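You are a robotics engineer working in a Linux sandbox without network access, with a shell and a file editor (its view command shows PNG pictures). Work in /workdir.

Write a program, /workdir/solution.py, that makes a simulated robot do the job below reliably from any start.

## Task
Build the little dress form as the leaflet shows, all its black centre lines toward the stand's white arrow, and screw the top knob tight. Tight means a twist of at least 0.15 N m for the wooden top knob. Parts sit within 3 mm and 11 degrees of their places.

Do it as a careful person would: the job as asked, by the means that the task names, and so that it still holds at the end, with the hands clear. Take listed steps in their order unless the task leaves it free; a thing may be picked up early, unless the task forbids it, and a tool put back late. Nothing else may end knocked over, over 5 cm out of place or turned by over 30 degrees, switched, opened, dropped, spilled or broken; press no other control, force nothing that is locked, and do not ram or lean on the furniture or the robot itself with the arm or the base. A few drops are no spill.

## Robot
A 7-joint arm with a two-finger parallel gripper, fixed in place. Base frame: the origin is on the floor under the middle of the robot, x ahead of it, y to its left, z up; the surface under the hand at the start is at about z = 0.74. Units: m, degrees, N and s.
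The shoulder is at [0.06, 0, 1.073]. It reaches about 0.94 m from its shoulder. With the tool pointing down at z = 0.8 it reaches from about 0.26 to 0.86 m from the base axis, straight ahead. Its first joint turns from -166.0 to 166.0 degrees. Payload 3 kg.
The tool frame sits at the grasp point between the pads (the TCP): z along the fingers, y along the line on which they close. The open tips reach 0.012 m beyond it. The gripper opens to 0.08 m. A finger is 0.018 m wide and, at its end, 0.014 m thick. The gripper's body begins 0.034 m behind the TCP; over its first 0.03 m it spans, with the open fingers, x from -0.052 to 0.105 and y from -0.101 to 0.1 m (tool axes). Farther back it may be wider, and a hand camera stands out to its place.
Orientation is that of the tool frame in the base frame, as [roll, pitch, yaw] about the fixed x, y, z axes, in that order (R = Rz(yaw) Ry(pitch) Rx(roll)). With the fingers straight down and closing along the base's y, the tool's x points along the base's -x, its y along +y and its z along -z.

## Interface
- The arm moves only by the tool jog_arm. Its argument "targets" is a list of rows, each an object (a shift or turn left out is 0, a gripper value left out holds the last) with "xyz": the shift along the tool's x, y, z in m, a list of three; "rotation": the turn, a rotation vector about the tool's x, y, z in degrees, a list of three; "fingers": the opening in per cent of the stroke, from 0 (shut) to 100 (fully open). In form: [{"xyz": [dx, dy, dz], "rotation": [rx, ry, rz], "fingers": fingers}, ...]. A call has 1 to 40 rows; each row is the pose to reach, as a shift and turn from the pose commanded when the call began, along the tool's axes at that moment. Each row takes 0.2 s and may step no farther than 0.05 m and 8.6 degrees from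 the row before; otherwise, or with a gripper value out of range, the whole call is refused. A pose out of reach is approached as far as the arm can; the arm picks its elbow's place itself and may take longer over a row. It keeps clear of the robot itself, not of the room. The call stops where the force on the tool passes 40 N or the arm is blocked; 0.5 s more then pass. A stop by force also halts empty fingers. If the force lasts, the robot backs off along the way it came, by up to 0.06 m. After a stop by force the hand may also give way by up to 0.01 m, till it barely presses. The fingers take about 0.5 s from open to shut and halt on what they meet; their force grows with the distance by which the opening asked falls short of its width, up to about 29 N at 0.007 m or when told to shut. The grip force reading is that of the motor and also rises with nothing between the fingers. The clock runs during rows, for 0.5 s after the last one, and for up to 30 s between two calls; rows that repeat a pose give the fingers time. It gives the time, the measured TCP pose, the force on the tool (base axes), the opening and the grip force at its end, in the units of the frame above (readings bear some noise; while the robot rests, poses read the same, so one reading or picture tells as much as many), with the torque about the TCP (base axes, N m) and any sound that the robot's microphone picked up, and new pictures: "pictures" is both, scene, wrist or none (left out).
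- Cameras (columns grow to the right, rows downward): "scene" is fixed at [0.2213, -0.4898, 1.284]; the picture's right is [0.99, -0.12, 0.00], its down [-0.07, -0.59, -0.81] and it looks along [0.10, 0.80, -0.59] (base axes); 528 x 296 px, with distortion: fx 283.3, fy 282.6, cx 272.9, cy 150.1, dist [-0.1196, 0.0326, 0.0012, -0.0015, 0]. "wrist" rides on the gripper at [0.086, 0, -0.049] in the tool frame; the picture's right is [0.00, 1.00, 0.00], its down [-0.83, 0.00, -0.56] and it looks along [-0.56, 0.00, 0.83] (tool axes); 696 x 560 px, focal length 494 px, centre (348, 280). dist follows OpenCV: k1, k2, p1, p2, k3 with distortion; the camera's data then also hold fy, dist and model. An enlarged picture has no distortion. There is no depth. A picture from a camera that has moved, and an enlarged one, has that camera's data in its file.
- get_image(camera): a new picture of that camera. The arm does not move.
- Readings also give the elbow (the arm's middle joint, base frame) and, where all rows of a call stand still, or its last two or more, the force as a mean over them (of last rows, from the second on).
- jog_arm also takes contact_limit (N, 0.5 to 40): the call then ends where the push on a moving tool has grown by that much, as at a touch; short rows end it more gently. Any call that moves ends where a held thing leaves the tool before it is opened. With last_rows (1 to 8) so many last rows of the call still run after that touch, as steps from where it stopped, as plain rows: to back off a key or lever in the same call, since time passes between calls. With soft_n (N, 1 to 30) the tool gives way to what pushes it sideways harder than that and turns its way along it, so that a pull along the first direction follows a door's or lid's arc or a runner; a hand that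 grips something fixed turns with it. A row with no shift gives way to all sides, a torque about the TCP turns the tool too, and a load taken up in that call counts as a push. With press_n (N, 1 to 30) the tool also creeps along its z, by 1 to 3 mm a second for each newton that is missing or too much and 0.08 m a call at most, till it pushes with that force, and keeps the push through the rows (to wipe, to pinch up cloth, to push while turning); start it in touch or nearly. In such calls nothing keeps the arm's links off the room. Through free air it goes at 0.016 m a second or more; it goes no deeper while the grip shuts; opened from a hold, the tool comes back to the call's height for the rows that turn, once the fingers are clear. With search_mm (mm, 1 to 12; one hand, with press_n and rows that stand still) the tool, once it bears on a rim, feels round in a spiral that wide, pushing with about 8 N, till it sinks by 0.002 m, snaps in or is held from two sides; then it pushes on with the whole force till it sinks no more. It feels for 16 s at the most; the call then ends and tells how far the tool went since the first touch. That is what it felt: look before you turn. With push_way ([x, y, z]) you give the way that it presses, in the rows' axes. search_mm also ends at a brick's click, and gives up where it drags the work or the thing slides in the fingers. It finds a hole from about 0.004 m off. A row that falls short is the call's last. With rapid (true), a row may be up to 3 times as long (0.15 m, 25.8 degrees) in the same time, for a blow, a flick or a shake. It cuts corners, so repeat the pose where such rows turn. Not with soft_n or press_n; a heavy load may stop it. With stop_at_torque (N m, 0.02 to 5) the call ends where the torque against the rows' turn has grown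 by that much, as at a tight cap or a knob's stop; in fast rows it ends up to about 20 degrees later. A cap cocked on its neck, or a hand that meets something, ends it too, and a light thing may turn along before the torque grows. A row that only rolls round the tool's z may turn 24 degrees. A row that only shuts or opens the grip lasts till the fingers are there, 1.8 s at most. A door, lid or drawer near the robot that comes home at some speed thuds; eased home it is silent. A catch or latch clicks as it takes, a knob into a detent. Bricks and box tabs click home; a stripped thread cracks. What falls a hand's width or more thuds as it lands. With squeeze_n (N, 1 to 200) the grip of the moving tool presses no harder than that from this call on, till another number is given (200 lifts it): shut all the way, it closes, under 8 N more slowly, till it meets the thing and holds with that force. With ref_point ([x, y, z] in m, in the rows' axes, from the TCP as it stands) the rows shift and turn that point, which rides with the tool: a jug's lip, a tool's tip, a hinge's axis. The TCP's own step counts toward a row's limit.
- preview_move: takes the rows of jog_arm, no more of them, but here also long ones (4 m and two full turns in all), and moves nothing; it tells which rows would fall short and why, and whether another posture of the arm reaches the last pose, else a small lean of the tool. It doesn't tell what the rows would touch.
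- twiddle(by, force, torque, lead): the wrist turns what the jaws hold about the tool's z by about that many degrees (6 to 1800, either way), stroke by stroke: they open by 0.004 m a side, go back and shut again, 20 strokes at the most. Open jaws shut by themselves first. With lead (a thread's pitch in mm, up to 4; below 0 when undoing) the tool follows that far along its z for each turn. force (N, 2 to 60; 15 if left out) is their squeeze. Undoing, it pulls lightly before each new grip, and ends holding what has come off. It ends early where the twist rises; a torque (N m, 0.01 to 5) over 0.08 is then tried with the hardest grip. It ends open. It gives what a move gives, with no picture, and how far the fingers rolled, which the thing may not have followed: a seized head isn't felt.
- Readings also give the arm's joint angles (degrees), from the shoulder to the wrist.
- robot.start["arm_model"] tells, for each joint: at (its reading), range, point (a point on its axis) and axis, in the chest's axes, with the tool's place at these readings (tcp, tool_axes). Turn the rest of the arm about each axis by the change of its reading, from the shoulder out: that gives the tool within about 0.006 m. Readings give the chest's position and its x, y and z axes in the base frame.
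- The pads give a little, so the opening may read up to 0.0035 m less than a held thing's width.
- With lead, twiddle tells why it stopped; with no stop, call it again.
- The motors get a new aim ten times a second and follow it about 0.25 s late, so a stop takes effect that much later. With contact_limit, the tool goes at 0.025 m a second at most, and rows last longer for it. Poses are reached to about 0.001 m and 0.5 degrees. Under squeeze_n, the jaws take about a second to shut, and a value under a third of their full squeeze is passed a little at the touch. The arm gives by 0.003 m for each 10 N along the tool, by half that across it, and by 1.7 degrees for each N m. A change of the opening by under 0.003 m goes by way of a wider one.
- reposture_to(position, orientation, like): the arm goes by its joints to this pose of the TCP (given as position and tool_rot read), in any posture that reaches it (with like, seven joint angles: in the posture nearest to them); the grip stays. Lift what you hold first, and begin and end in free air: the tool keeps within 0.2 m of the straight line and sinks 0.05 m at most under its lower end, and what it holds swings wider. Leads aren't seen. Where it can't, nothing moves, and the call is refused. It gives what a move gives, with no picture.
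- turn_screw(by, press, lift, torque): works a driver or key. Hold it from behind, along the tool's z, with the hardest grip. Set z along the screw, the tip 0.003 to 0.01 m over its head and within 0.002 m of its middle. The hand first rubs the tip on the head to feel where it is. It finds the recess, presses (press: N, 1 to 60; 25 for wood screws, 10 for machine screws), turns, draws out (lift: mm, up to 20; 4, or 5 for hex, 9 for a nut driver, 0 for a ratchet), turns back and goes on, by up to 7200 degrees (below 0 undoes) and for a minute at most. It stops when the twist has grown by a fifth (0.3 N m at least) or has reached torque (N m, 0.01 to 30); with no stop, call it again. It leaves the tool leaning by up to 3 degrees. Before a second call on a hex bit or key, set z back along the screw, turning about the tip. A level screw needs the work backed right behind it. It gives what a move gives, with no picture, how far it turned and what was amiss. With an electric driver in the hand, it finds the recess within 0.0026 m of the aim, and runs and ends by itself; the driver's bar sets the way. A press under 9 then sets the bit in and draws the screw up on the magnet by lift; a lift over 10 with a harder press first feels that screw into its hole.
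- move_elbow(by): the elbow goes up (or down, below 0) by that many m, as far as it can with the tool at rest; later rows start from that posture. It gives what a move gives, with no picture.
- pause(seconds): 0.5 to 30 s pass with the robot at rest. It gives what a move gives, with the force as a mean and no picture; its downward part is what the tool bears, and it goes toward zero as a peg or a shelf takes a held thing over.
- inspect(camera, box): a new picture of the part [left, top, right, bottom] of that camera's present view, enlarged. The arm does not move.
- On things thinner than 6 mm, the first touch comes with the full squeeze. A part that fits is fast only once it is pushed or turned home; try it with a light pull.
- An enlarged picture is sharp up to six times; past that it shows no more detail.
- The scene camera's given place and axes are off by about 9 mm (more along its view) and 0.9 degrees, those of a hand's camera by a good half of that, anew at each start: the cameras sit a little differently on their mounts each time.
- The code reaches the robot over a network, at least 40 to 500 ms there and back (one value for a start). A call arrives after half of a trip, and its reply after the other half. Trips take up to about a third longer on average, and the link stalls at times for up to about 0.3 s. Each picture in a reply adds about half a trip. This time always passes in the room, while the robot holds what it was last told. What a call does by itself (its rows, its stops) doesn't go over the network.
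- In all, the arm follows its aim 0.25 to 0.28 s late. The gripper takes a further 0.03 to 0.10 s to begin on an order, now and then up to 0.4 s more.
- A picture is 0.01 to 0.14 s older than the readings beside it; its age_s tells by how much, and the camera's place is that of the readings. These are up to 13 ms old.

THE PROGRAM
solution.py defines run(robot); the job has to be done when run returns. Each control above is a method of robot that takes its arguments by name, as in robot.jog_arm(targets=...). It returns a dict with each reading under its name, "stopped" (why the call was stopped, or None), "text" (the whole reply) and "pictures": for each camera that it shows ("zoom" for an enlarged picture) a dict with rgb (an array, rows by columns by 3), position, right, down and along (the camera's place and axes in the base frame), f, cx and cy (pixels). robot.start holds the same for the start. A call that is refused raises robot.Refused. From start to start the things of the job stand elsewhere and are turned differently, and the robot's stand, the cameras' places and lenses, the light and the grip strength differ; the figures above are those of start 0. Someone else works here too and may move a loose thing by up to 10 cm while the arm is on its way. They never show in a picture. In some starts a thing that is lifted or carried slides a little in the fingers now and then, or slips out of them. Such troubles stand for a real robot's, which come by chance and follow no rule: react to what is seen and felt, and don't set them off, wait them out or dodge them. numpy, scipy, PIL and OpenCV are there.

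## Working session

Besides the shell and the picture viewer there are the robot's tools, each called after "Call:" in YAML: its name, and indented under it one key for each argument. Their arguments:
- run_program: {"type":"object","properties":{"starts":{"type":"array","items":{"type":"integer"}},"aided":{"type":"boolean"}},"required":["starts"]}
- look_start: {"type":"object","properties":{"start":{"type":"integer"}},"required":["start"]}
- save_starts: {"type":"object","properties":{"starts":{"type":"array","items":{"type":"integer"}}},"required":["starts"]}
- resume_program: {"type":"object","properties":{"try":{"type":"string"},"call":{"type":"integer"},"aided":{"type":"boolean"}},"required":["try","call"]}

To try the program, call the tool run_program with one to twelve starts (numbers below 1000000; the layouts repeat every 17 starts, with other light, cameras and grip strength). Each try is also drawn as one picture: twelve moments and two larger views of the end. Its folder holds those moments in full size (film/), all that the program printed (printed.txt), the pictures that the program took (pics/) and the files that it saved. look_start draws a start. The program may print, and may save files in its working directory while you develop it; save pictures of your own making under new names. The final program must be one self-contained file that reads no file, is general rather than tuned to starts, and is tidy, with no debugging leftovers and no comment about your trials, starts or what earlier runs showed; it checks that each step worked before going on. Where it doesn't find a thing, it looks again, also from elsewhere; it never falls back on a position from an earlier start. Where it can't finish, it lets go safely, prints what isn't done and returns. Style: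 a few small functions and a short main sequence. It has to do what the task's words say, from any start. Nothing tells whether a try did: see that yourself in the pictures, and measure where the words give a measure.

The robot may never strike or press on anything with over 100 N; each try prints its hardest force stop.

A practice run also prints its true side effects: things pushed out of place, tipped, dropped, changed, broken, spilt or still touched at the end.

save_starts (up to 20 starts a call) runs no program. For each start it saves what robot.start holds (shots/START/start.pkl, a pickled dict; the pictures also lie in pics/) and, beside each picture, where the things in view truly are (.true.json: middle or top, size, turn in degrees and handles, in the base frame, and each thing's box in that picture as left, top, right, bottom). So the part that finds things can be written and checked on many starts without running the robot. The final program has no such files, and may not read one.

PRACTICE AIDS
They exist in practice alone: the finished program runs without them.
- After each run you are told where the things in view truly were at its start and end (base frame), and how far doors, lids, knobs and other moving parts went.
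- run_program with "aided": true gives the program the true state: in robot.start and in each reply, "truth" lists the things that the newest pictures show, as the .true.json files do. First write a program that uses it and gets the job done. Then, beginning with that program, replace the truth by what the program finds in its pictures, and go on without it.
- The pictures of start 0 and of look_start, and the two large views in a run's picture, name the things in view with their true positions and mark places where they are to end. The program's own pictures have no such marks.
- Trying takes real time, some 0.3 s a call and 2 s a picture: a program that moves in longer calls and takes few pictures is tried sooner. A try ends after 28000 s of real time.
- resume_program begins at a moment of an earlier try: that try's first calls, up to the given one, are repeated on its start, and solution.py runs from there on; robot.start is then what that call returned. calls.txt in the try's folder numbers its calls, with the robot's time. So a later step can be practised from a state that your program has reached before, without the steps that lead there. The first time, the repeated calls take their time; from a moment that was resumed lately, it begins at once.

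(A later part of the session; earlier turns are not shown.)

```bash
cd /workdir; cat src/c_vision.py src/f_hand.py
```

```text
# ---------------------------------------------------------------- fitting shapes to pictures

def tones(rgb):
    """Brightness, redness and blueness as logarithms, so that a change of light only shifts them."""
    red, green, blue = np.moveaxis(np.log(np.asarray(rgb, np.float32) + 12), -1, 0)
    return np.stack([(red + green + blue) / 5, 2 * (red - green), 1.2 * (blue - green)], -1)


def sample(image, spots):
    return cv2.remap(image, spots.astype(np.float32), None, cv2.INTER_LINEAR)


@dataclass
class View:
    """A picture in tones, the pixels that no finger hides (`seen`), and the camera that took it."""
    image: np.ndarray
    seen: np.ndarray
    camera: np.ndarray
    focal: float
    centre: np.ndarray

    def pixels(self, points):
        local = (points - self.camera[:3, 3]) @ self.camera[:3, :3]
        return self.centre + self.focal * local[..., :2] / np.maximum(local[..., 2:], 0.005)

    def places(self, spots, heights):
        """The points at these heights that these pixels show."""
        rays = np.column_stack([(spots - self.centre) / self.focal, np.ones(len(spots))]) @ self.camera[:3, :3].T
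        return self.camera[:3, 3] + rays * ((heights - self.camera[2, 3]) / rays[:, 2])[:, None]

    def shows(self, points):
        return sample(self.seen, self.pixels(np.atleast_2d(points))[None])[0] > 0

    def without(self, things):
        """The view with these things, and what lies behind them, blanked out."""
        seen = self.seen.copy()
        for thing in things:
            cv2.fillConvexPoly(seen, cv2.convexHull(self.pixels(thing.cloud).astype(np.int32)), 0)
        return replace(self, seen=seen)

    def window(self, points, grain, margin):
        """The part of the picture around the points, with pixels no finer than `grain` there."""
        native = np.median(np.linalg.norm(points - self.camera[:3, 3], axis=1)) / self.focal
        scale = min(1.0, native / grain)
        spots = self.pixels(points)
        low = np.maximum(spots.min(0) - margin / scale, 0).astype(int)
        high = np.minimum(spots.max(0) + margin / scale, self.seen.shape[::-1]).astype(int)
        if min(high - low) * scale < 8:
            return None
        image, seen = (cv2.resize(layer[low[1]:high[1], low[0]:high[0]], None, fx=scale, fy=scale,
                                  interpolation=cv2.INTER_AREA) for layer in (self.image, self.seen))
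        return View(image, seen, self.camera, self.focal * scale, (self.centre - low + 0.5) * scale - 0.5)


def projected_plates(thing, view, fine):
    """Each plate's turn in the drawing, its rim in sixteenths of fine pixels, its paint and its height."""
    def rims(points):
        spots = (((view.pixels(apply(thing.pose, points)) + 0.5) * fine - 0.5) * 16).round().astype(np.int32)
        return [spots[a:b] for a, b in itertools.pairwise(shape.starts)]

    shape = thing.shape
    heights = thing.place[2] + thing.pose[2, 2] * shape.heights
    if tilt(thing.pose) < 40:
        return zip(heights, rims(shape.points), shape.colours + shape.steepness * SHADE, heights)
    on_its_side = np.repeat([[0, 0.6]], 3, 1) + (1 - shape.steepness) * np.repeat([[1, 0]], 3, 1)
    shade = shape.steepness if tilt(thing.pose) > 140 else on_its_side
    eye = apply(inverse(thing.pose), view.camera[:3, 3])
    slabs = [cv2.convexHull(np.vstack(pair)) for pair in zip(rims(shape.points), rims(shape.points - PLATE * MM * UP))]
    return zip(thing.cloud[:, 2].max() - 0.001 * abs(shape.heights - eye[2]), slabs, shape.colours + shade * SHADE, heights)


def draw(things, view, fine=2):
    """How the view would show the things on the cloth: paints, and the height of each pixel of the first thing."""
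    size, plates = np.array(view.seen.shape[::-1]), []
    for thing in things:
        bounds = view.pixels(apply(thing.pose, thing.shape.corners))
        if all(bounds.max(0) > 0) and all(bounds.min(0) < size):
            plates += [(turn, rim, colour, z if thing is things[0] else np.nan)
                       for turn, rim, colour, z in projected_plates(thing, view, fine) if z < view.camera[2, 3] - 0.02]
    plates.sort(key=lambda plate: plate[0])
    canvas = np.zeros(fine * size[::-1], np.uint16)
    for number, plate in enumerate(plates, 1):
        cv2.fillConvexPoly(canvas, plate[1], number, shift=4)
    paints = np.array([np.zeros(6)] + [plate[2] for plate in plates], np.float32)
    heights = np.array([np.nan] + [plate[3] for plate in plates])
    topmost = cv2.dilate(canvas, np.ones((fine + 2, fine + 2)))[fine // 2::fine, fine // 2::fine]
    return cv2.resize(paints.take(canvas, 0), None, fx=1 / fine, fy=1 / fine, interpolation=cv2.INTER_LINEAR), heights[topmost]


def outline(drawn, usable):
    """Pixels on the sharp edges of a drawing, and the direction across each."""
    dx, dy = (cv2.Sobel(drawn, -1, *order, scale=1 / 8) for order in ((1, 0), (0, 1)))
    xx, xy, yy = (np.einsum('rck,rck->rc', a, b) for a, b in ((dx, dx), (dx, dy), (dy, dy)))
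    strength = np.hypot(xx - yy, 2 * xy)
    rows, columns = np.nonzero((strength > 0.14 ** 2) & usable)
    angle = np.arctan2(2 * xy[rows, columns], (xx - yy)[rows, columns]) / 2
    spots, normals = np.column_stack([columns, rows]), np.column_stack([np.cos(angle), np.sin(angle)])
    if not len(spots):
        return spots, normals
    crest = strength[rows, columns] >= sample(strength, spots[:, None] + [[-1], [1]] * normals[:, None]).max(1)
    return spots[crest], normals[crest]


@dataclass
class Edges:
    """Points on a thing's edges, and the lines of a view on which they were found."""
    view: View
    points: np.ndarray
    normals: np.ndarray
    found: np.ndarray
    weights: np.ndarray
    agreement: np.ndarray


def match_edges(thing, around, view, grain, reach):
    """Seeks each drawn edge of the thing in the picture, up to `reach` pixels to either side."""
    view = view.window(thing.cloud, grain, reach + 6)
    if view is None:
        return None
    drawn, heights = draw([thing, *around], view)
    drawn = cv2.GaussianBlur(drawn, (0, 0), 0.7)
    spots, normals = outline(drawn, np.isfinite(heights) & (cv2.erode(view.seen, np.ones((5, 5)), borderValue=0) > 0))
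    if len(spots) < 12:
        return None

    def slopes(image, half):
        return np.diff(sample(image, spots[:, None] + np.arange(-half, half + 1)[:, None] * normals[:, None]), axis=1)

    wanted = np.stack([slopes(drawn[..., :3], 2), slopes(drawn[..., 3:], 2)])
    wanted /= np.linalg.norm(wanted, axis=(2, 3), keepdims=True) + 0.01
    shown = slopes(cv2.GaussianBlur(view.image, (0, 0), 0.6), reach + 2)
    shown = np.lib.stride_tricks.sliding_window_view(shown, 4, axis=1)
    overlap = np.einsum('lnkc,nsck->lns', wanted, shown).max(0)
    likeness = overlap / np.sqrt((shown ** 2).sum((2, 3)) + 0.06 ** 2)
    shifts, each = np.arange(-reach, reach + 1), np.arange(len(spots))
    best = np.argmax(likeness + 0.3 * np.tanh(3 * overlap) - 0.2 * (shifts / reach) ** 2, 1).clip(1, 2 * reach - 1)
    left, peak, right = (overlap[each, best + k] for k in (-1, 0, 1))
    shift = shifts[best] + np.clip((right - left) / np.maximum(4 * peak - 2 * left - 2 * right, 1e-6), -1, 1)
    points = apply(inverse(thing.pose), view.places(spots, heights[spots[:, 1], spots[:, 0]]))
    weights = np.clip(2 * likeness[each, best] - 0.8, 0, 1) * min(1, 100 / len(spots))
    return Edges(view, points, normals, spots + shift[:, None] * normals, weights, likeness[:, reach].clip(0))


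def edge_equations(edges, pose, pivot, camera):
    """The misses in pixels, and their slopes by a step (mm, degrees) of the pivot and of the camera."""
    seen = apply(inverse(camera) @ pose, edges.points)
    flat = seen[:, :2] / seen[:, 2:]
    misses = np.sum((edges.view.centre + edges.view.focal * flat - edges.found) * edges.normals, 1)
    slope = np.column_stack([edges.normals, -np.sum(edges.normals * flat, 1)]) * edges.view.focal / seen[:, 2:]
    own, lever = slope @ camera[:3, :3].T @ pivot[:3, :3], apply(inverse(pivot) @ pose, edges.points)
    degree = np.radians(1)
    return misses, np.hstack([own * MM, np.cross(lever, own) * degree, -slope * MM, -np.cross(seen, slope) * degree])


def nudge(step):
    return frame(step[:3] * MM, step[3:])


FIXED, ON_TABLE, TUMBLED = (0,) * 6, (20, 20, 0, 0, 0, 20), (20, 20, 10, 6, 6, 20)
CAMERA_PLAY = (6, 6, 12, 1, 1, 1)
WIDE = ((2.5 * MM, 10), (2 * MM, 7))
ROUGH = ((2 * MM, 5), (1.2 * MM, 3), (0.8 * MM, 2))
FINE = ((2 * MM, 5), (1.2 * MM, 4), (0.6 * MM, 4), (0.3 * MM, 3), (0.3 * MM, 2))


def adjust(things, views, stages, play=ON_TABLE, around=(), pivot=None, camera_play=FIXED):
    """Moves the things, and the camera on its mount, till the drawn edges lie on the pictured ones.

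    A play is the freedom along and about the axes of the pivot, in mm and degrees. Returns the camera's step.
    """
    starts, pivots = [t.pose for t in things], [t.pivot if pivot is None else pivot for t in things]
    scale, steps = np.array([*play * len(things), *camera_play], float), np.zeros(6 * len(things) + 6)
    shift = np.eye(4)
    for grain, reach in stages:
        matches = [(i, view.camera, edges) for i, thing in enumerate(things) for view in views
                   if (edges := match_edges(thing, [t for t in (*things, *around) if t is not thing],
                                            replace(view, camera=view.camera @ shift), grain, reach))]
        for tolerance in (reach / 2, reach / 3, reach / 4, reach / 4):
            normal, pull = np.eye(len(steps)), -steps
            for i, camera, edges in matches:
                own = np.r_[6 * i:6 * i + 6, len(steps) - 6:len(steps)]
                misses, slopes = edge_equations(edges, things[i].pose, pivots[i], camera @ shift)
                slopes, weights = slopes * scale[own], edges.weights / (1 + (misses / tolerance) ** 2)
                normal[np.ix_(own, own)] += slopes.T * weights @ slopes
                pull[own] -= slopes.T * weights @ misses
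            steps = steps + np.linalg.solve(normal, pull)
            *moves, shift = (nudge(step) for step in (steps * scale).reshape(-1, 6))
            for thing, start, centre, move in zip(things, starts, pivots, moves):
                thing.pose = centre @ move @ inverse(centre) @ start
    for i, thing in enumerate(things):
        agreement = np.concatenate([np.zeros(5)] + [edges.agreement for j, _, edges in matches if j == i])
        thing.agreement, thing.evidence = agreement.mean(), np.sum(agreement - 0.45)
    return shift


# ---------------------------------------------------------------- moving the hand and taking pictures

def camera_pose(picture):
    axes = np.column_stack([picture['right'], picture['down'], picture['along']])
    return frame(picture['position'], Rotation.from_matrix(axes).as_rotvec(degrees=True))


class Hand:
    """The robot's tool, and its camera at the pose `mount` on it."""

    def __init__(self, robot):
        self.robot, self.reading = robot, robot.start
        self.mount, self.calibrated, self.holding, self.walls = None, False, False, np.zeros((0, 3))

    @property
    def pose(self):
        turn = Rotation.from_euler('xyz', self.reading['tool_rot'], degrees=True)
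        return frame(self.reading['position'], turn.as_rotvec(degrees=True))

    @property
    def gap(self):
        return self.reading['finger_gap']

    @property
    def down(self):
        """Straight down, in the tool's axes."""
        return (-self.pose[2, :3]).tolist()

    def note(self, reading):
        self.reading = reading
        if self.holding and self.gap < 4 * MM:
            self.holding = False
            raise Setback('it slipped out of the fingers')
        return reading['stopped']

    def call(self, control, **arguments):
        try:
            return self.note(getattr(self.robot, control)(**arguments))
        except self.robot.Refused as refusal:
            raise Setback(f'a move was refused: {refusal}') from None

    def follow(self, poses, **options):
        """Goes through the poses; tells why it stopped, if it did."""
        for first in range(0, len(poses), 20):
            steps = [inverse(self.pose) @ pose for pose in poses[first:first + 20]]
            rows = [{'xyz': step[:3, 3].tolist(), 'rotation': turn_of(step).tolist()} for step in steps]
            if stopped := self.call('jog_arm', targets=rows, **options):
                return stopped
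        return None

    def glide(self, poses):
        """Goes through poses in free air."""
        stopped = self.follow(poses)
        if np.linalg.norm(self.pose[:3, 3] - poses[-1][:3, 3]) > 8 * MM:
            raise Setback(f'the hand did not get through: {stopped}')

    def move(self, *waypoints):
        self.glide(through([self.pose, *waypoints]))

    def settle(self, goal):
        """Moves, and corrects what the move left over sideways."""
        self.move(goal)
        for _ in range(5):
            if distance(self.pose, goal) > 0.5 * MM:
                self.move(frame(goal[:3, 3] - self.pose[:3, 3]) @ self.pose)

    def lower(self, z, force=3):
        """Goes straight down to that height or till it feels that force; returns how much of the way is left."""
        self.follow(between(self.pose, at_height(self.pose, z)), contact_limit=force)
        return self.pose[2, 3] - z

    def set_down(self, z):
        """Lowers a load till it stands, which it should at that height; the last millimetres slowly."""
        if self.lower(z + 3 * MM, 4) < 2 * MM:
            self.follow([raised(self.pose, -0.5 * MM * row) for row in range(1, 12)], contact_limit=4)

    def feel_in(self):
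        """Presses down gently and feels round till what it holds sinks in."""
        self.follow([self.pose] * 3, press_n=4, search_mm=4, push_way=self.down)

    def rise(self, height=TRAVEL_Z):
        if self.pose[2, 3] < height - 5 * MM:
            self.move(*way_up(self.pose, height))

    def travel(self, goal):
        """Goes over everything to a pose; near a wall it does its turning over the middle of the table."""
        self.rise()
        joint = self.reading['joint angles'][6]
        poses = swing(self.pose, goal, joint)
        if min(clearance(pose, self.gap, self.walls) for pose in poses) < min(0.02, clearance(goal, self.gap, self.walls)):
            middle = around_robot(0.45, 50, max(self.pose[2, 3], goal[2, 3]))
            before, after = (hand_pose(middle, 50 - np.clip(angle, -190, 100)) for angle in (joint, Posture(goal).last_joint))
            poses = swing(self.pose, before, joint) + swing(before, after, joint) + swing(after, goal, Posture(after).last_joint)
        for stretch in np.array_split(poses, len(poses) // 16 + 1):
            self.glide(stretch)
            self.straighten()

    def straighten(self):
        """Brings the elbow back over the line from shoulder to hand, if it has wandered aside."""
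        _, shoulder, twist, elbow, _, wrist, _ = self.reading['joint angles']
        if abs(twist) > 18:
            like = [float(polar(self.pose)[1]), shoulder, 0, elbow, 0, wrist, float(Posture(self.pose).last_joint)]
            position, orientation = self.reading['position'], self.reading['tool_rot']
            with suppress(self.robot.Refused):
                self.note(self.robot.reposture_to(position=position, orientation=orientation, like=like))

    def open(self, gap=0.08):
        self.holding = False
        self.call('jog_arm', targets=[{'fingers': float(min(100, gap / 0.0008))}] * 2)

    def grip(self, width):
        self.call('jog_arm', targets=[{'fingers': 0}])
        if not 0.85 * width - 2 * MM < self.gap < width + 3 * MM:
            found = self.gap
            self.open(max(width, found) + 0.016)
            raise Setback(f'the fingers closed to {found / MM:.0f} mm, not {width / MM:.0f}')
        self.holding = True

    def look(self):
        """A view from the hand camera, once the arm has come to rest."""
        self.call('jog_arm', targets=[{}] * 3, pictures='wrist')
        picture = self.reading['pictures']['wrist']
        if self.mount is None:
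            self.mount = inverse(self.pose) @ camera_pose(picture)
        view = View(tones(picture['rgb']), np.ones(picture['rgb'].shape[:2], np.uint8), self.pose @ self.mount,
                    picture['f'], np.array([picture['cx'], picture['cy']]) - 0.5)
        slack = np.array([[-1], [1]]) * (1.5 * MM if self.calibrated else 6 * MM)
        for box in finger_boxes(self.gap) + slack:
            corners = apply(self.pose, list(itertools.product(*box.T)))
            cv2.fillConvexPoly(view.seen, cv2.convexHull(view.pixels(corners).astype(np.int32)), 0)
        return view
```

```bash
cd /workdir; cat dev/core.py dev/s3.py dev/trace.py dev/brief.sh dev/state.py dev/sub.py; ls runs | tail -15; nproc
```

```text
import os; os.environ['OMP_NUM_THREADS']=os.environ['OPENBLAS_NUM_THREADS']='1'
import sys, glob, time; sys.path.insert(0,'/workdir/dev')
_m=sys.modules['__main__']
for _f in sorted(glob.glob('/workdir/src/*.py')): exec(compile(open(_f).read(),_f,'exec'),_m.__dict__)
cv2.setNumThreads(1)
from data import load, pickle, packed
from mont import mont
from multiprocessing import Pool
def mkview(pic, mount=np.eye(4), blind=True):
    g=np.eye(4); g[:3,:3]=Rotation.from_matrix(np.column_stack([pic['right'],pic['down'],pic['along']])).as_matrix(); g[:3,3]=pic['position']
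    v=View(tones(pic['rgb']),np.ones(pic['rgb'].shape[:2],np.uint8),g@mount,pic['f'],np.array([pic['cx'],pic['cy']])-.5); v.rgb=pic['rgb']; v.given=g
    if blind and pic['f']<500: v.seen[420:,:190]=0; v.seen[420:,500:]=0
    return v
def rect(v,T,half,res):
    x,y=np.meshgrid(np.arange(-half[0],half[0],res)+res/2,-(np.arange(-half[1],half[1],res)+res/2))
    return cv2.remap(v.rgb,v.pixels(apply(T,np.stack([x,y,0*x],-1))).astype('f4'),None,cv2.INTER_CUBIC)
def grid(im,n):
    im=np.clip(im*(230/np.percentile(im,98)),0,255).astype('u1')[:,:,::-1].copy(); H,W=im.shape[:2]
    for k in range(W//2%n,W,n): im[::4,k]=(255,255,255) if k!=W//2 else (0,0,255)
    for k in range(H//2%n,H,n): im[k,::4]=(255,255,255) if k!=H//2 else (0,0,255)
    return im
def overlay(v,things,size=None,crop=True,up=2,around=()):
    im=np.clip(v.rgb*(230/np.percentile(v.rgb,98)),0,255).astype('u1')[:,:,::-1]; im=cv2.resize(im,None,fx=up,fy=up,interpolation=cv2.INTER_CUBIC); P=[]
    im[cv2.resize(v.seen,None,fx=up,fy=up)==0]//=2
    for t in things:
        w=View(None,np.ones((560*up,696*up),'u1'),v.camera,v.focal*up,(v.centre+.5)*up-.5)
        d,h=draw([t]+[o for o in [*things,*around] if o is not t],w,1); s,n=outline(cv2.GaussianBlur(d,(0,0),.7),np.isfinite(h))
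        if len(s): im[s[::2,1],s[::2,0]]=(255,0,255); P.append(s)
    if crop and P:
        P=np.vstack(P); c=(P.min(0)+P.max(0))//2; r=int(np.ptp(P,axis=0).max()*.55)+10
        im=cv2.getRectSubPix(im,(2*r,2*r),(float(c[0]),float(c[1])))
    return cv2.resize(im,(size,size),interpolation=cv2.INTER_AREA if im.shape[0]>size else cv2.INTER_CUBIC) if size else im
NAMES={'hip section':'hip','waist section':'waist','rib section':'rib','chest section':'chest','shoulder section':'shoulder','neck section':'neck','wooden top knob':'knob','form stand':'stand','brass seat ring':'brass ring','steel neck ring':'steel ring','ring rest':'ring rest','arm rest':'arm rest'}
def true_pose(t):
    return upright(t['centre'],t['foot_top_z'][0],t['yaw']-(0 if 'rest' in t['name'] else 90))
def chart(T):
    im=np.dstack([T.covered*200,T.bare*120+T.inside*50,T.covered*200]).astype('u1')
    for p,r in blobs_in(T.covered): cv2.circle(im,(int((p[0]+.6)/CELL),int((p[1]+.7)/CELL)),int(r/CELL),(0,255,255))
    return im[::-1][:400,40:].copy()
def getlog(d):
    if isinstance(d,int): d=sorted(glob.glob(f'/workdir/runs/01[23]_start{d}'))[-1]
    elif not d.startswith('/'): d='/workdir/runs/'+d
    return pickle.load(open(d+'/log.pkl','rb'))
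def logview(L,i,mount=None):
    r=L['views'][i]; v=mkview({**r['pic'],'rgb':cv2.imdecode(r['pic']['rgb'],1)},r['mount'] if mount is None else mount,False)
    if r.get('tooled'): v.camera=r['pose']@(r['mount'] if mount is None else mount)
    v.seen=np.unpackbits(r['seen']).reshape(560,696); v.number=i; v.tool=r['pose']; return v
def logtruth(L,idx):
    T={}
    for i in idx:
        for t in L['views'][i]['truth'] or []:
            if t['name']=='padded arm': T.setdefault('arms',{})[t['yaw']]=t
            else: T[NAMES.get(t['name'],t['name'])]=t
    return T
class NoHand:
    def __init__(s,m): s.mount=m; s.gap=.08; s.calibrated=True
def logbench(st):
    b=Bench(NoHand(st['mount'])); b.carriers=dict(st['carriers']); b.found=set(st['found'])
    for n,p in st['poses'].items(): b.things[n].pose=p
    return b
def surveyed(s):
    L=getlog(s); e=L['events'][0]; b=logbench(e['before']); V=[logview(L,i,b.hand.mount) for i in e['views']]
    return b,V,logtruth(L,e['views'])
def evpic(L,k,size=420,raw=False):
    e=L['events'][k]; b=logbench(e['before']); t=b.whole(e['name']); t.pose=e['pose']; out=[]
    for i in e['views'][-3:]:
        v=logview(L,i); out.append(overlay(v,[t],size,around=b.others(*b.group(e['name']))))
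        if raw: out.append(cv2.resize(overlay(v,[],None,False,1),(size,size)))
    return out
def P(r): return frame(r['position'],Rotation.from_euler('xyz',r['tool_rot'],degrees=True).as_rotvec(degrees=True))
def plot(series,lo,hi,step,W=1400,H=300):
    im=np.full((H,W,3),255,'u1'); cols=[(255,0,0),(0,150,0),(0,0,255),(0,160,230),(200,0,200),(0,0,0),(200,200,0)]
    for y in np.arange(lo,hi+1e-9,step): k=int((hi-y)/(hi-lo)*(H-1)); im[k]=200; cv2.putText(im,f'{y:g}',(0,k),0,.4,(0,0,0))
    for i,(n,s) in enumerate(series.items()):
        cv2.polylines(im,[np.c_[np.linspace(30,W,len(s)),(hi-np.array(s))/(hi-lo)*(H-1)].astype('i4')],False,cols[i]); cv2.putText(im,n,(60+i*120,14),0,.5,cols[i])
    return im
def postures(d):
    L=getlog(d); R=[r for c,_,r in L['calls']]; J=np.array([r['joint angles'] for r in R]); az=np.array([polar(P(r))[1] for r in R]); rr=np.array([polar(P(r))[0] for r in R])
    off=np.array([(np.array(r['elbow'])-ARM_ROOT)@toward(z+90) for r,z in zip(R,az)])*1e3; pj=np.array([Posture(P(r)).last_joint for r in R])
    return plot({'j1-az':J[:,0]-az,'j2':J[:,1],'j3':J[:,2],'elbow mm':off,'j7-model':wrap(J[:,6]-pj),'az':az},-150,150,50)
def fk(am,q):
    T=np.eye(4)
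    for a,p,ax,v in zip(am['at'],am['point'],am['axis'],q): T=T@frame(p)@frame(turn=np.array(ax)*(v-a))@frame(-np.array(p))
    E=np.eye(4); E[:3,:3]=np.array(am['tool_axes']).T; E[:3,3]=am['tcp']; return frame([0,0,1.073])@T@E
exec(open('/workdir/dev/core.py').read())
def state(run,k):
    L=getlog(run); E=[e for e in L['events'] if e['kind']=='survey']; e=E[k]; st=e['before']; b=logbench(st); b.homes=dict(st['homes'])
    V=[logview(L,i,st['mount']) for i in e['views']]
    b.table=Table(V,b.others()); b.hand.walls=b.table.walls(); b.fixtures=np.vstack([b.hand.walls,b.table.clutter()]); return b
def pp(p): return f"({p[0,3]*1e3:.0f},{p[1,3]*1e3:.0f},{p[2,3]*1e3:.0f}) yaw {bearing(p[:,0]):.0f} tilt {tilt(p):.0f}"
if __name__=='__main__' and len(sys.argv)>1:
  for s,n in ((153,'second arm'),(155,'second arm'),(159,'hip'),(161,'ring rest')):
    b=state(f'047_start{s}',-3); print('==',s,pp(b.things[n].pose),'stand',pp(b.things['stand'].pose),'rest',pp(b.things['arm rest'].pose))
    sp=Space(b,n); H=lifting_holds(b,n); print('lift holds',len(H),sum(bool(sp.way(b.things[n].pose,h,ROOM)) for h in H), 'w/o rest',can_lift(b,n,ROOM,b.group('arm rest')),'w/o stand',can_lift(b,n,ROOM,b.group('stand')))
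    sp=Space(b,n,shut=True); H=dragging_holds(b,n); print('drag holds',len(H),sum(bool(sp.way(b.things[n].pose,h,ROOM)) for h in H))
    if n!='ring rest':
        R=list(rightings(b,n)); print('rightings',len(R),[(round(lean_of(b.things[n].pose@r.grip)),r.seat) for r in R][:8])
        t0=time.time(); s=plan_shift(b,'stand',lambda l:True); print('stand shiftable',s and pp(s.place),time.time()-t0)
    if n in ARMS:
        print('grips',[(round(lean_of(b.things[n].pose@g)),round(lean_of(inverse(HANGING)@g)),round(g[2,2],2)) for g in lying_holds(b,n,(-40,-45,-35,-50,-30,27,-25),apply(b.things[n].pose,MM*np.array([17,0,3])))])
        t0=time.time(); s=plan_shift(b,'arm rest',lambda l:True); print('rest shiftable',s and pp(s.place),time.time()-t0)
        t0=time.time(); s=plan_shift(b,n,lambda l:True); print('arm shiftable',s and pp(s.place),time.time()-t0)


# ================= dev tracing (not part of the final program)
import pickle as _pickle, time as _time, traceback as _traceback
_LOG = {'views': [], 'events': [], 'calls': []}
_NAMES = {'hip section': 'hip', 'waist section': 'waist', 'rib section': 'rib', 'chest section': 'chest', 'shoulder section': 'shoulder', 'neck section': 'neck', 'wooden top knob': 'knob', 'form stand': 'stand', 'brass seat ring': 'brass ring', 'steel neck ring': 'steel ring', 'ring rest': 'ring rest', 'arm rest': 'arm rest', 'padded arm': 'arm'}
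_TRUTH = []
def _p(pose): return f"({pose[0,3]*1e3:.1f},{pose[1,3]*1e3:.1f},{pose[2,3]*1e3:.1f}) yaw {bearing(pose[:,0]):.1f} tilt {tilt(pose):.1f}"
def _err(name, pose):
    c = [t for t in _TRUTH if _NAMES.get(t['name']) == ('arm' if name in ARMS else name)]
    if not c: return ''
    mid = apply(pose, [16.6 * MM if name in ARMS else 0, 0, -.065 if name in ARMS else 0])
    t = min(c, key=lambda t: np.hypot(*(mid[:2] - t['centre'][:2])))
    z = t['foot_top_z'][1] - .007 if name in ARMS else t['foot_top_z'][0]
    return f" | err {np.round((mid[:2] - t['centre'][:2]) * 1e3, 1)} dz {(pose[2,3]-z)*1e3:.1f} dyaw {wrap(bearing(pose[:,0]) - t['yaw'] + (0 if 'rest' in name or name in ARMS else 90)):.1f} ttilt {t['tilt']}"
_call0, _look0, _confirm0, _survey0, _run0, _cal0, _rec0 = Hand.call, Hand.look, Bench.confirm, Bench.survey, run, Bench.calibrate, Bench.recognise
_N, _M0 = [0], []
def _call(self, control, **a):
    _N[0] += 1
    try: return _call0(self, control, **a)
    finally:
        r = self.reading; _LOG['calls'].append((control, a, {k: v for k, v in r.items() if k not in ('pictures', 'truth')}))
        if 'pictures' in a or (control == 'jog_arm' and len(a) == 1 and not r['stopped'] and 'heard' not in r['text'] and a['targets'][0].get('fingers') != 0): pass
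        else: print(f"    #{_N[0]} t={r['t']:.0f} {control} { {k: v for k, v in a.items() if k not in ('targets', 'push_way')} } p={np.round(np.array(r['position'])*1e3,1).tolist()} F={r['contact_force']} M={r['moment']} gap={r['finger_gap']} j7={r['joint angles'][6]} {r.get('heard', '')} stop={(r['stopped'] or '').split('; the commanded')[0].replace('the force on the tool changed by as much as was asked', 'contact')}")
def _look(self):
    v = _look0(self); pic = self.reading['pictures']['wrist']; v.number = len(_LOG['views']); _M0.append(self.mount)
    if self.reading.get('truth') is not None: _TRUTH[:] = self.reading['truth']
    _LOG['views'].append(dict(pic={**pic, 'rgb': cv2.imencode('.jpg', pic['rgb'], [cv2.IMWRITE_JPEG_QUALITY, 97, cv2.IMWRITE_JPEG_SAMPLING_FACTOR, cv2.IMWRITE_JPEG_SAMPLING_FACTOR_444])[1]}, pose=self.pose, gap=self.gap, mount=self.mount, call=_N[0], truth=self.reading.get('truth'), seen=np.packbits(v.seen)))
    _LOG['views'][-1]['tooled'] = True
    return v
def _state(self): return dict(poses={n: t.pose for n, t in self.things.items()}, carriers=dict(self.carriers), found=set(self.found), mount=self.hand.mount, homes=dict(self.homes))
_RESUME, _init0 = [], Bench.__init__
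def _init(self, hand):
    _init0(self, hand)
    for st in sorted(_RESUME, key=lambda st: np.abs(np.subtract(st['joints'], hand.reading['joint angles'])).sum())[:1]:
        if np.abs(np.subtract(st['joints'], hand.reading['joint angles'])).sum() > 25: _RESUME.clear(); break
        print('RESUME', st['tag'])
        self.carriers, self.found, self.homes, hand.mount, hand.calibrated = dict(st['carriers']), set(st['found']), dict(st['homes']), st['mount'], True
        for n, p in st['poses'].items(): self.things[n].pose = p
        self.table = Table.__new__(Table); self.table.pose, self.table.size = st['table']; hand.walls = self.table.walls(); self.tight = self.is_fitted('knob')
Bench.__init__ = _init
_adjust0, _LAST = adjust, [None]
def adjust(things, *a, **k):
    _LAST[0] = things; return _adjust0(things, *a, **k)
_bf0 = best_facing
def best_facing(*a):
    t = _bf0(*a); _LAST[0] = [t]; return t
_co0 = carry_out
def carry_out(b, s):
    if s: print('SHIFT', s.name, _p(b.things[s.name].pose), '->', _p(s.place), 'lift', s.lift, 'lean', round(180-tilt(s.hold)))
    _co0(b, s); print('SHIFTED', _p(b.things[s.name].pose))
_cf0 = choose_fitting
def choose_fitting(b, n, a):
    f = _cf0(b, n, a); print('FIT', n, 'lean', round(-np.degrees(np.arcsin(f.grip[2, 0]))), 'heading', round(heading_of(f.grip)), 'need', f.need, 'slide', round(f.slide*1e3), *(['RIGHT', round(lean_of(f.way_out[0])), '->', round(lean_of(f.way_in[0])), _p(f.way_in[0] @ inverse(f.grip))] if b.has_fallen(n) else [])); return f
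def _confirm(self, name, views, *a, **k):
    before = _state(self); ok = _confirm0(self, name, views, *a, **k); t = _LAST[0][0]
    d = inverse(before['poses'][name]) @ t.pose
    _LOG['events'].append(dict(kind='confirm', name=name, views=[v.number for v in views], args=(a, k), before=before, pose=t.pose, ok=ok))
    print(f"  e{len(_LOG['events'])-1} #{_N[0]} confirm {name} v{[v.number for v in views][-3:]} {'ok' if ok else 'NO'} {t.agreement:.2f} {_p(t.pose)} step {np.round(d[:3,3]*1e3,1)} {np.round(turn_of(d),1)}{_err(name, t.pose)}")
    return ok
def _cal(self, things, views, stages):
    _cal0(self, things, views, stages); m = inverse(_M0[0]) @ self.hand.mount
    print('  mount', np.round(m[:3, 3] * 1e3, 2), np.round(turn_of(m), 2), len(views), 'views', [round(float(t.agreement), 2) for t in things])
def _rec(self, views):
    m = _rec0(self, views); print('  missing', m); return m
def _survey(self):
    n = len(_LOG['views']); t0 = _time.process_time()
    try: _survey0(self)
    finally: _LOG['events'].append(dict(kind='survey', views=list(range(n, len(_LOG['views']))), before=_state(self)))
    print(f'  e{len(_LOG["events"])-1} survey {_time.process_time()-t0:.0f}s table', _p(self.table.pose), self.table.size.round(3))
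_ss0 = Bench.seek_stray
def _ss(self, name, views, *a):
    _ss0(self, name, views, *a); print('STRAY', name, name in self.found, _p(self.things[name].pose), 'mid', np.round(self.things[name].middle * 1e3))
    for t in _TRUTH:
        if _NAMES.get(t['name']) == ('arm' if name in ARMS else name): print('   truth', t['centre'], t['tilt'])
Bench.seek_stray = _ss
_str0 = Hand.straighten
def _str(self):
    r = self.reading
    try: _str0(self)
    finally:
        if self.reading is not r: _N[0] += 1; _LOG['calls'].append(('reposture_to', {}, {k: v for k, v in self.reading.items() if k not in ('pictures', 'truth')}))
        elif abs(r['joint angles'][2]) > 18: _N[0] += 1; _LOG['calls'].append(('refused', {}, _LOG['calls'][-1][2])); print('    reposture refused', r['joint angles'])
Hand.straighten = _str
Hand.call, Hand.look, Bench.confirm, Bench.survey, Bench.calibrate, Bench.recognise = _call, _look, _confirm, _survey, _cal, _rec
def run(robot):
    _LOG['start'] = {k: v for k, v in robot.start.items() if k != 'pictures'}
    try: _run0(robot)
    except Exception: _traceback.print_exc(); print('CRASH', _traceback.format_exc()[-600:])
    print(' ' * 2500)
    _pickle.dump(_LOG, open('log.pkl', 'wb'))
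#!/bin/bash
for d in /workdir/runs/$1*; do echo "== $(basename $d)"; grep -E "^(SHIFT|CRASH|Not done|The |[a-z ]+: )|NO 0|stop=.*(40|force on|blocked|left the|short|reach|gave up|slid)" $d/printed.txt | sed -e 's/ confirm//; s/ tilt 0.0//; s/ ttilt 0$//; s/jog_arm //; s/ M=\[[^]]*\]//; s/stopped in row//; s/  */ /g' | cut -c1-${W:-170}; done
# state.py RUN:CALL ... -> dev/states.py with the bench states known at those calls
exec(open('/workdir/dev/core.py').read())
import base64
out='import base64 as _b64\n'
for a in sys.argv[1:]:
    run,call=a.split(':'); call=int(call); L=getlog(run)
    if 'mark' in L: st=L['mark'][2]
    else:
        at=lambda e: L['views'][e['views'][-1]]['call'] if e['views'] else 0
        later=[e for e in L['events'] if at(e)>call]; st=(later[0] if later else L['events'][-1])['before']
    e=next(e for e in L['events'] if e['kind']=='survey'); T=Table([logview(L,i,e['before']['mount']) for i in e['views']])
    st={**st,'homes':st.get('homes',{}),'table':(T.pose,T.size),'joints':L['calls'][call-1][2]['joint angles'],'tag':a}
    print(a,st['carriers'].keys(),st['found'])
    out+=f"_RESUME.append(_pickle.loads(_b64.b64decode({base64.b64encode(pickle.dumps(st))!r})))\n"
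open('/workdir/dev/states.py','w').write(out)
def sub(f,a,b):
    f='/workdir/src/'+f.replace('.py','')+'.py' if '/' not in f else f
    s=open(f).read(); assert s.count(a)==1,(f,a,s.count(a)); open(f,'w').write(s.replace(a,b))
def cut(f,a,b,new):
    f='/workdir/src/'+f.replace('.py','')+'.py' if '/' not in f else f
    s=open(f).read(); i=s.index(a); j=s.index(b,i) if b else len(s); open(f,'w').write(s[:i]+new+s[j:])
048_start180
048_start186
049_start174
050_start174
051_start188
051_start191
051_start192
051_start195
051_start197
051_start198
051_start199
051_start200
051_start201
051_start202
051_start203
2
```

```bash
cd /workdir; for s in 188 192 200; do echo "=== $s"; n=$(grep -n "slipped" runs/051_start$s/printed.txt | tail -1 | cut -d: -f1); grep -n "slipped" runs/051_start$s/printed.txt; tail -n +$n runs/051_start$s/printed.txt | grep -E "STRAY|truth|FIT|SHIFT|arm: |confirm (first|second) arm|confirm arm rest" | cut -c1-210 | head -32; done
```

```text
=== 188
107:waist: it slipped out of the fingers
252:second arm: it slipped out of the fingers
second arm: it slipped out of the fingers
  e141 #656 confirm arm rest v[114, 115, 116] ok 0.73 (804.2,215.6,740.0) yaw 126.3 tilt 0.0 step [-0.3 -0.   0. ] [ 0.   0.  -0.2]
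  e145 #656 confirm second arm v[114, 115, 116] NO 0.13 (458.9,308.1,955.3) yaw -139.4 tilt 2.2 step [ 0.  -0.   6.3] [ 0.  -0.  -1.3] | err [-85.9 -77. ] dz 6.3 dyaw 179.6 ttilt 2
  e146 #656 confirm arm rest v[114, 115, 116] ok 0.52 (804.3,215.4,740.0) yaw 126.2 tilt 0.0 step [-0.2  0.   0. ] [ 0.   0.  -0.1]
  e147 #656 confirm second arm v[114, 115, 116] NO 0.09 (794.3,229.3,900.0) yaw 112.2 tilt 2.1 step [ 0.1 -0.2  0. ] [ -0.2  -0.1 -13.9] | err [ 80.6 175.8] dz 139.0 dyaw 124.2 ttilt 88
  e148 #656 confirm arm rest v[114, 115, 116] ok 0.58 (804.2,215.5,740.0) yaw 126.2 tilt 0.0 step [ 0. -0.  0.] [0.  0.  0.1]
  e149 #656 confirm second arm v[114, 115, 116] NO 0.09 (814.2,201.9,900.0) yaw -53.8 tilt 2.2 step [ 0. -0.  0.] [-0.  -0.  -0.1] | err [113.5 123.5] dz 139.0 dyaw -41.8 ttilt 88
STRAY second arm True (710.6,-1.3,777.7) yaw 174.3 tilt 88.0 mid [715.  50. 753.]
   truth [0.709, 0.067, 0.748] 88
   truth [0.534, 0.376, 0.884] 2
SHIFT second arm (710.6,-1.2,777.7) yaw 174.3 tilt 88.0 -> (699.5,79.8,777.7) yaw 39.3 tilt 88.0 lift 0.012 lean 88
  e151 #672 confirm second arm v[120] ok 0.38 (710.4,-1.3,777.7) yaw 174.2 tilt 88.0 step [ 0.  -0.1  0.2] [ 0.1  0.  -0. ] | err [11.1 -4.5] dz 16.7 dyaw -173.8 ttilt 88
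  e152 #712 confirm arm rest v[127, 128, 129] ok 0.73 (804.3,215.7,740.0) yaw 126.3 tilt 0.0 step [-0.4 -0.2  0. ] [0. 0. 0.]
  e153 #712 confirm second arm v[127, 128, 129] ok 0.63 (700.1,75.7,777.7) yaw 39.5 tilt 88.0 step [-0.6  1.6 -3.8] [-0.2 -0.   0. ] | err [-9.3 -7.1] dz 16.7 dyaw -173.5 ttilt 88
SHIFTED (700.0,75.8,777.7) yaw 39.5 tilt 88.0
FIT second arm lean 43 heading 16 need 0.005 slide 0 RIGHT -45 -> 43 (814.4,202.1,920.0) yaw -53.7 tilt 0.0
  e157 #716 confirm second arm v[130] ok 0.47 (700.2,75.4,777.7) yaw 39.6 tilt 88.0 step [-0.   0.1 -0.5] [-0.1 -0.   0. ] | err [-9.1 -7.3] dz 16.7 dyaw -173.4 ttilt 88
second arm: the fingers met something on their way to the second arm
  e158 #748 confirm arm rest v[137, 138, 139] ok 0.71 (804.0,215.5,740.0) yaw 126.1 tilt 0.0 step [-0.1  0.4  0. ] [ 0.   0.  -0.2]
  e159 #748 confirm second arm v[137, 138, 139] ok 0.62 (698.1,75.9,777.7) yaw 41.7 tilt 88.0 step [-0.4  1.4  1.6] [-2.  -0.6  0.1] | err [-9.3 -8.4] dz 16.7 dyaw -173.3 ttilt 88
FIT second arm lean 53 heading 16 need 0.005 slide 0 RIGHT -35 -> 53 (814.3,201.6,920.0) yaw -53.9 tilt 0.0
  e163 #752 confirm second arm v[140] ok 0.47 (699.1,75.6,777.7) yaw 41.5 tilt 88.0 step [ 0.2 -0.8 -0.9] [ 0.2  0.  -0. ] | err [-8.5 -8.8] dz 16.7 dyaw -173.5 ttilt 88
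second arm: the fingers met something on their way to the second arm
  e164 #785 confirm arm rest v[147, 148, 149] ok 0.72 (804.4,215.6,740.0) yaw 126.3 tilt 0.0 step [ 0.2 -0.3  0. ] [0.  0.  0.1]
  e165 #785 confirm second arm v[147, 148, 149] ok 0.62 (696.5,76.3,777.7) yaw 43.8 tilt 88.0 step [-0.4  1.7  2. ] [-2.2 -0.6  0.1] | err [-10.1  -7.4] dz 16.7 dyaw -174.2 ttilt 88
FIT second arm lean 53 heading 16 need 0.005 slide 0 RIGHT -35 -> 53 (814.2,202.1,920.0) yaw -53.8 tilt 0.0
  e169 #789 confirm second arm v[150] ok 0.48 (697.7,74.5,777.7) yaw 43.9 tilt 88.0 step [-0.1  0.2 -1.7] [-0.1 -0.   0. ] | err [-8.8 -9.2] dz 16.7 dyaw -174.1 ttilt 88
second arm: the fingers met something on their way to the second arm
  e170 #825 confirm arm rest v[157, 158, 159] ok 0.70 (804.6,215.5,740.0) yaw 126.5 tilt 0.0 step [-0.5 -0.2  0. ] [0.  0.  0.3]
  e171 #825 confirm second arm v[157, 158, 159] ok 0.63 (696.2,74.4,777.7) yaw 46.0 tilt 88.0 step [-0.3  1.2  0.8] [-2.  -0.6  0.1] | err [-8.6 -7.6] dz 16.7 dyaw -174.0 ttilt 88
FIT second arm lean 53 heading 16 need 0.005 slide 0 RIGHT -35 -> 53 (814.7,202.0,920.0) yaw -53.5 tilt 0.0
  e175 #829 confirm second arm v[160] ok 0.48 (696.6,73.5,777.7) yaw 46.1 tilt 88.0 step [-0.2  0.4 -1. ] [-0. -0.  0.] | err [-8.1 -8.5] dz 16.7 dyaw -173.9 ttilt 88
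=== 192
137:neck: it slipped out of the fingers
233:second arm: it slipped out of the fingers
second arm: it slipped out of the fingers
  e122 #633 confirm arm rest v[114, 115, 116] ok 0.76 (745.2,326.1,740.0) yaw 142.0 tilt 0.0 step [-0.7 -0.2  0. ] [ 0.   0.  -0.6] | err [0.2 0.1] dz 0.0 dyaw -180.0 ttilt 0
  e125 #633 confirm second arm v[114, 115, 116] NO 0.08 (510.1,519.7,951.1) yaw 70.0 tilt 2.2 step [ 0.  -0.1  2.1] [ 0.  -0.  -1.3] | err [ 37.  107.9] dz 2.1 dyaw 179.0 ttilt 2
  e126 #633 confirm arm rest v[114, 115, 116] ok 0.60 (745.2,326.1,740.0) yaw 142.1 tilt 0.0 step [-0.  0.  0.] [0.  0.  0.1] | err [0.2 0.1] dz 0.0 dyaw -179.9 ttilt 0
  e127 #633 confirm second arm v[114, 115, 116] NO 0.20 (731.7,336.5,900.0) yaw 147.7 tilt 2.2 step [-0.  0.  0.] [0.  0.  5.5] | err [-34.3 169.7] dz 120.0 dyaw 128.7 ttilt 88
  e128 #633 confirm arm rest v[114, 115, 116] ok 0.60 (745.2,326.0,740.0) yaw 142.0 tilt 0.0 step [-0.  0.  0.] [ 0.   0.  -0.1] | err [0.2 0. ] dz 0.0 dyaw -180.0 ttilt 0
  e129 #633 confirm second arm v[114, 115, 116] NO 0.09 (758.5,315.6,900.0) yaw -38.5 tilt 2.2 step [ 0. -0.  0.] [ 0.   0.  -0.4] | err [ 15.6 132.8] dz 120.0 dyaw -57.5 ttilt 88
STRAY second arm True (809.7,127.4,749.5) yaw -152.8 tilt 87.4 mid [765. 163. 751.]
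   truth [0.754, 0.174, 0.759] 88
   truth [0.478, 0.425, 0.884] 2
SHIFT second arm (809.6,127.8,749.5) yaw -152.8 tilt 87.4 -> (729.3,118.0,749.5) yaw 117.2 tilt 87.4 lift 0.012 lean 87
  e131 #649 confirm second arm v[120] ok 0.45 (809.5,129.3,749.5) yaw -152.8 tilt 87.4 step [-0.5 -0.2 -1.3] [ 0. -0.  0.] | err [10.8  5.3] dz -30.5 dyaw -171.8 ttilt 88
  e133 #690 confirm second arm v[127, 128, 129] ok 0.65 (728.3,117.6,749.5) yaw 117.5 tilt 87.4 step [0.1 0.1 1. ] [ 0.1 -0.3  0. ] | err [  3.2 -11.4] dz -30.5 dyaw -171.5 ttilt 88
  e134 #690 confirm arm rest v[127, 128, 129] ok 0.77 (744.5,326.4,740.0) yaw 142.0 tilt 0.0 step [ 0.3 -0.1  0. ] [ 0.  0. -0.] | err [-0.5  0.4] dz 0.0 dyaw -180.0 ttilt 0
SHIFTED (728.2,117.4,749.5) yaw 117.4 tilt 87.4
FIT second arm lean -60 heading -80 need 0.005 slide 0 RIGHT 27 -> -60 (758.0,315.6,920.0) yaw -38.0 tilt 0.0
  e137 #695 confirm second arm v[130] ok 0.38 (729.5,117.7,749.5) yaw 117.5 tilt 87.4 step [-0.4 -0.1 -1.3] [ 0.  -0.1  0. ] | err [  4.3 -11.4] dz -30.5 dyaw -171.5 ttilt 88
second arm: the fingers closed to 21 mm, not 42
  e139 #738 confirm second arm v[137, 138, 139] ok 0.63 (737.5,111.1,749.5) yaw 125.1 tilt 87.4 step [-9.4 -1.9 -4. ] [ 1.4 -7.5  0.3] | err [  5.  -10.8] dz -30.5 dyaw -171.9 ttilt 88
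  e140 #738 confirm arm rest v[137, 138, 139] ok 0.77 (744.9,325.8,740.0) yaw 141.9 tilt 0.0 step [-0.4  0.   0. ] [ 0.   0.  -0.1] | err [-0.1 -0.2] dz 0.0 dyaw 179.9 ttilt 0
FIT second arm lean -60 heading -80 need 0.005 slide 0 RIGHT 27 -> -60 (758.2,315.4,920.0) yaw -38.1 tilt 0.0
  e143 #744 confirm second arm v[140] ok 0.38 (737.9,111.4,749.5) yaw 125.1 tilt 87.4 step [ 0.1 -0.  -0.9] [ 0. -0.  0.] | err [  5.3 -10.4] dz -30.5 dyaw -171.9 ttilt 88
second arm: the fingers closed to 20 mm, not 42
  e145 #780 confirm second arm v[147, 148, 149] ok 0.66 (749.2,105.5,749.5) yaw 136.2 tilt 87.4 step [-11.1  -2.3  -5.7] [  2.  -10.9   0.5] | err [  6.9 -10. ] dz -30.5 dyaw -171.8 ttilt 88
  e146 #780 confirm arm rest v[147, 148, 149] ok 0.77 (744.9,326.0,740.0) yaw 142.0 tilt 0.0 step [ 0.  -0.2  0. ] [0.  0.  0.1] | err [-0.1 -0. ] dz 0.0 dyaw -180.0 ttilt 0
FIT second arm lean -60 heading -80 need 0.005 slide 0 RIGHT 27 -> -60 (758.5,315.6,920.0) yaw -37.9 tilt 0.0
  e149 #786 confirm second arm v[150] ok 0.39 (750.3,105.7,749.5) yaw 136.5 tilt 87.4 step [-0.6 -0.1 -0.8] [ 0.  -0.2  0. ] | err [ 7.8 -9.6] dz -30.5 dyaw -171.5 ttilt 88
second arm: the fingers closed to 20 mm, not 42
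  e151 #823 confirm second arm v[157, 158, 159] ok 0.67 (762.2,103.8,749.5) yaw 147.9 tilt 87.4 step [-9.8 -2.1 -6.7] [  2.1 -11.3   0.5] | err [ 8.4 -8.3] dz -30.5 dyaw -171.1 ttilt 88
  e152 #823 confirm arm rest v[157, 158, 159] ok 0.75 (745.0,326.1,740.0) yaw 142.2 tilt 0.0 step [0.1 0.  0. ] [0.  0.  0.1] | err [-0.   0.1] dz 0.0 dyaw -179.8 ttilt 0
FIT second arm lean -60 heading -80 need 0.005 slide 0 RIGHT 27 -> -60 (758.1,315.6,920.0) yaw -38.0 tilt 0.0
  e155 #829 confirm second arm v[160] ok 0.38 (763.1,103.9,749.5) yaw 148.0 tilt 87.4 step [-0.8 -0.2 -1. ] [ 0.  -0.1  0. ] | err [ 9.2 -8. ] dz -30.5 dyaw -171.0 ttilt 88
=== 200
57:rib: it slipped out of the fingers
194:second arm: it slipped out of the fingers
second arm: it slipped out of the fingers
  e96 #535 confirm arm rest v[80, 81, 82] ok 0.70 (652.3,461.7,740.0) yaw 124.7 tilt 0.0 step [-0.2 -0.4  0. ] [0.  0.  0.1] | err [ 0.3 -0.3] dz 0.0 dyaw 179.7 ttilt 0
  e100 #535 confirm second arm v[80, 81, 82] NO 0.10 (482.7,572.2,948.2) yaw 119.8 tilt 2.2 step [-0.   0.1 -0.8] [0.  0.  6.3] | err [-46.5 104.3] dz -0.8 dyaw -173.2 ttilt 2
  e101 #535 confirm arm rest v[80, 81, 82] ok 0.49 (652.3,461.7,740.0) yaw 124.8 tilt 0.0 step [-0.  0.  0.] [0. 0. 0.] | err [ 0.3 -0.3] dz 0.0 dyaw 179.8 ttilt 0
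  e102 #535 confirm second arm v[80, 81, 82] NO 0.10 (642.6,475.7,900.0) yaw 124.3 tilt 2.3 step [-0. -0. -0.] [-0.   0.1 -0.5] | err [112.8   7.3] dz -49.0 dyaw -168.7 ttilt 2
  e103 #535 confirm arm rest v[80, 81, 82] ok 0.55 (652.3,461.8,740.0) yaw 124.7 tilt 0.0 step [ 0. -0.  0.] [ 0.  0. -0.] | err [ 0.3 -0.2] dz 0.0 dyaw 179.7 ttilt 0
  e104 #535 confirm second arm v[80, 81, 82] NO 0.10 (662.1,447.9,900.0) yaw -45.0 tilt 2.2 step [-0.   0.1  0. ] [ 0.1  0.  10.3] | err [150.5 -41.7] dz -49.0 dyaw 22.0 ttilt 2
STRAY second arm True (846.0,271.7,743.3) yaw -139.8 tilt 88.4 mid [794. 296. 748.]
   truth [0.789, 0.313, 0.753] 88
   truth [0.522, 0.48, 0.884] 2
SHIFT second arm (846.1,271.6,743.3) yaw -139.8 tilt 88.4 -> (629.9,282.3,743.3) yaw -49.8 tilt 88.4 lift 0.012 lean 88
  e106 #542 confirm second arm v[83] ok 0.46 (844.6,271.0,743.3) yaw -140.0 tilt 88.4 step [ 1.5  0.4 -0.5] [-0.1  0.2 -0. ] | err [ 1.1 -2.9] dz -22.7 dyaw -1.0 ttilt 88
  e107 #582 confirm arm rest v[88, 89, 90] ok 0.69 (652.0,461.9,740.0) yaw 124.8 tilt 0.0 step [0.4 0.2 0. ] [0.  0.  0.1] | err [ 0.  -0.1] dz 0.0 dyaw 179.8 ttilt 0
  e109 #582 confirm second arm v[88, 89, 90] ok 0.55 (629.0,279.4,743.3) yaw -49.8 tilt 88.4 step [ 1.6  0.3 -2.5] [-0.  0. -0.] | err [ 2.1 -1.2] dz -22.7 dyaw -1.8 ttilt 88
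SHIFTED (629.1,279.5,743.3) yaw -49.8 tilt 88.4
FIT second arm lean 48 heading -256 need 0.005 slide 0 RIGHT -40 -> 48 (661.7,448.0,920.0) yaw -55.3 tilt 0.0
  e112 #588 confirm second arm v[91] ok 0.45 (627.7,280.9,743.3) yaw -49.6 tilt 88.4 step [-1.9 -0.5 -0.1] [ 0.  -0.2  0. ] | err [0.9 0.2] dz -22.7 dyaw -1.6 ttilt 88
second arm: it had fallen over and has been turned
  e113 #654 confirm arm rest v[96, 97, 98] ok 0.63 (652.1,461.8,740.0) yaw 124.6 tilt 0.0 step [-0.2  0.   0. ] [ 0.   0.  -0.1] | err [ 0.1 -0.2] dz 0.0 dyaw 179.6 ttilt 0
  e117 #654 confirm second arm v[96, 97, 98] NO 0.10 (482.7,572.0,947.5) yaw 119.3 tilt 2.2 step [-0.1  0.1 -1.5] [0.  0.  5.9] | err [-46.5 104.1] dz -1.5 dyaw -173.7 ttilt 2
  e118 #654 confirm arm rest v[96, 97, 98] ok 0.42 (652.1,461.7,740.0) yaw 124.6 tilt 0.0 step [-0.1  0.   0. ] [ 0.  0. -0.] | err [ 0.1 -0.3] dz 0.0 dyaw 179.6 ttilt 0
  e119 #654 confirm second arm v[96, 97, 98] NO 0.09 (642.5,475.7,900.0) yaw 124.3 tilt 2.2 step [ 0. -0.  0.] [-0.   0.  -0.3] | err [-21.4  51.3] dz -2.0 dyaw 150.3 ttilt 11
  e120 #654 confirm arm rest v[96, 97, 98] ok 0.51 (652.1,461.8,740.0) yaw 124.6 tilt 0.0 step [ 0.1 -0.   0. ] [0. 0. 0.] | err [ 0.1 -0.2] dz 0.0 dyaw 179.6 ttilt 0
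  e121 #654 confirm second arm v[96, 97, 98] NO 0.29 (661.6,448.0,900.0) yaw -64.7 tilt 2.3 step [-0.2 -0.1  0. ] [-0.3  0.  -9.3] | err [10.9 -1.1] dz -2.0 dyaw -38.7 ttilt 11
STRAY second arm False (661.7,447.9,900.0) yaw -55.3 tilt 2.2 mid [674. 430. 847.]
   truth [0.656, 0.436, 0.836] 11
   truth [0.522, 0.48, 0.884] 2
STRAY second arm False (661.7,447.9,900.0) yaw -55.3 tilt 2.2 mid [674. 430. 847.]
   truth [0.656, 0.436, 0.836] 11
   truth [0.522, 0.48, 0.884] 2
  e123 #663 confirm second arm v[99, 100, 101] NO 0.09 (482.5,572.1,954.1) yaw 120.0 tilt 2.2 step [-0.   0.1  5.1] [ 0.1 -0.   6.4] | err [-46.9 104.2] dz 5.1 dyaw -173.0 ttilt 2
  e124 #663 confirm arm rest v[99, 100, 101] ok 0.44 (652.2,461.6,740.0) yaw 124.6 tilt 0.0 step [-0.2  0.   0. ] [ 0.  0. -0.]
```

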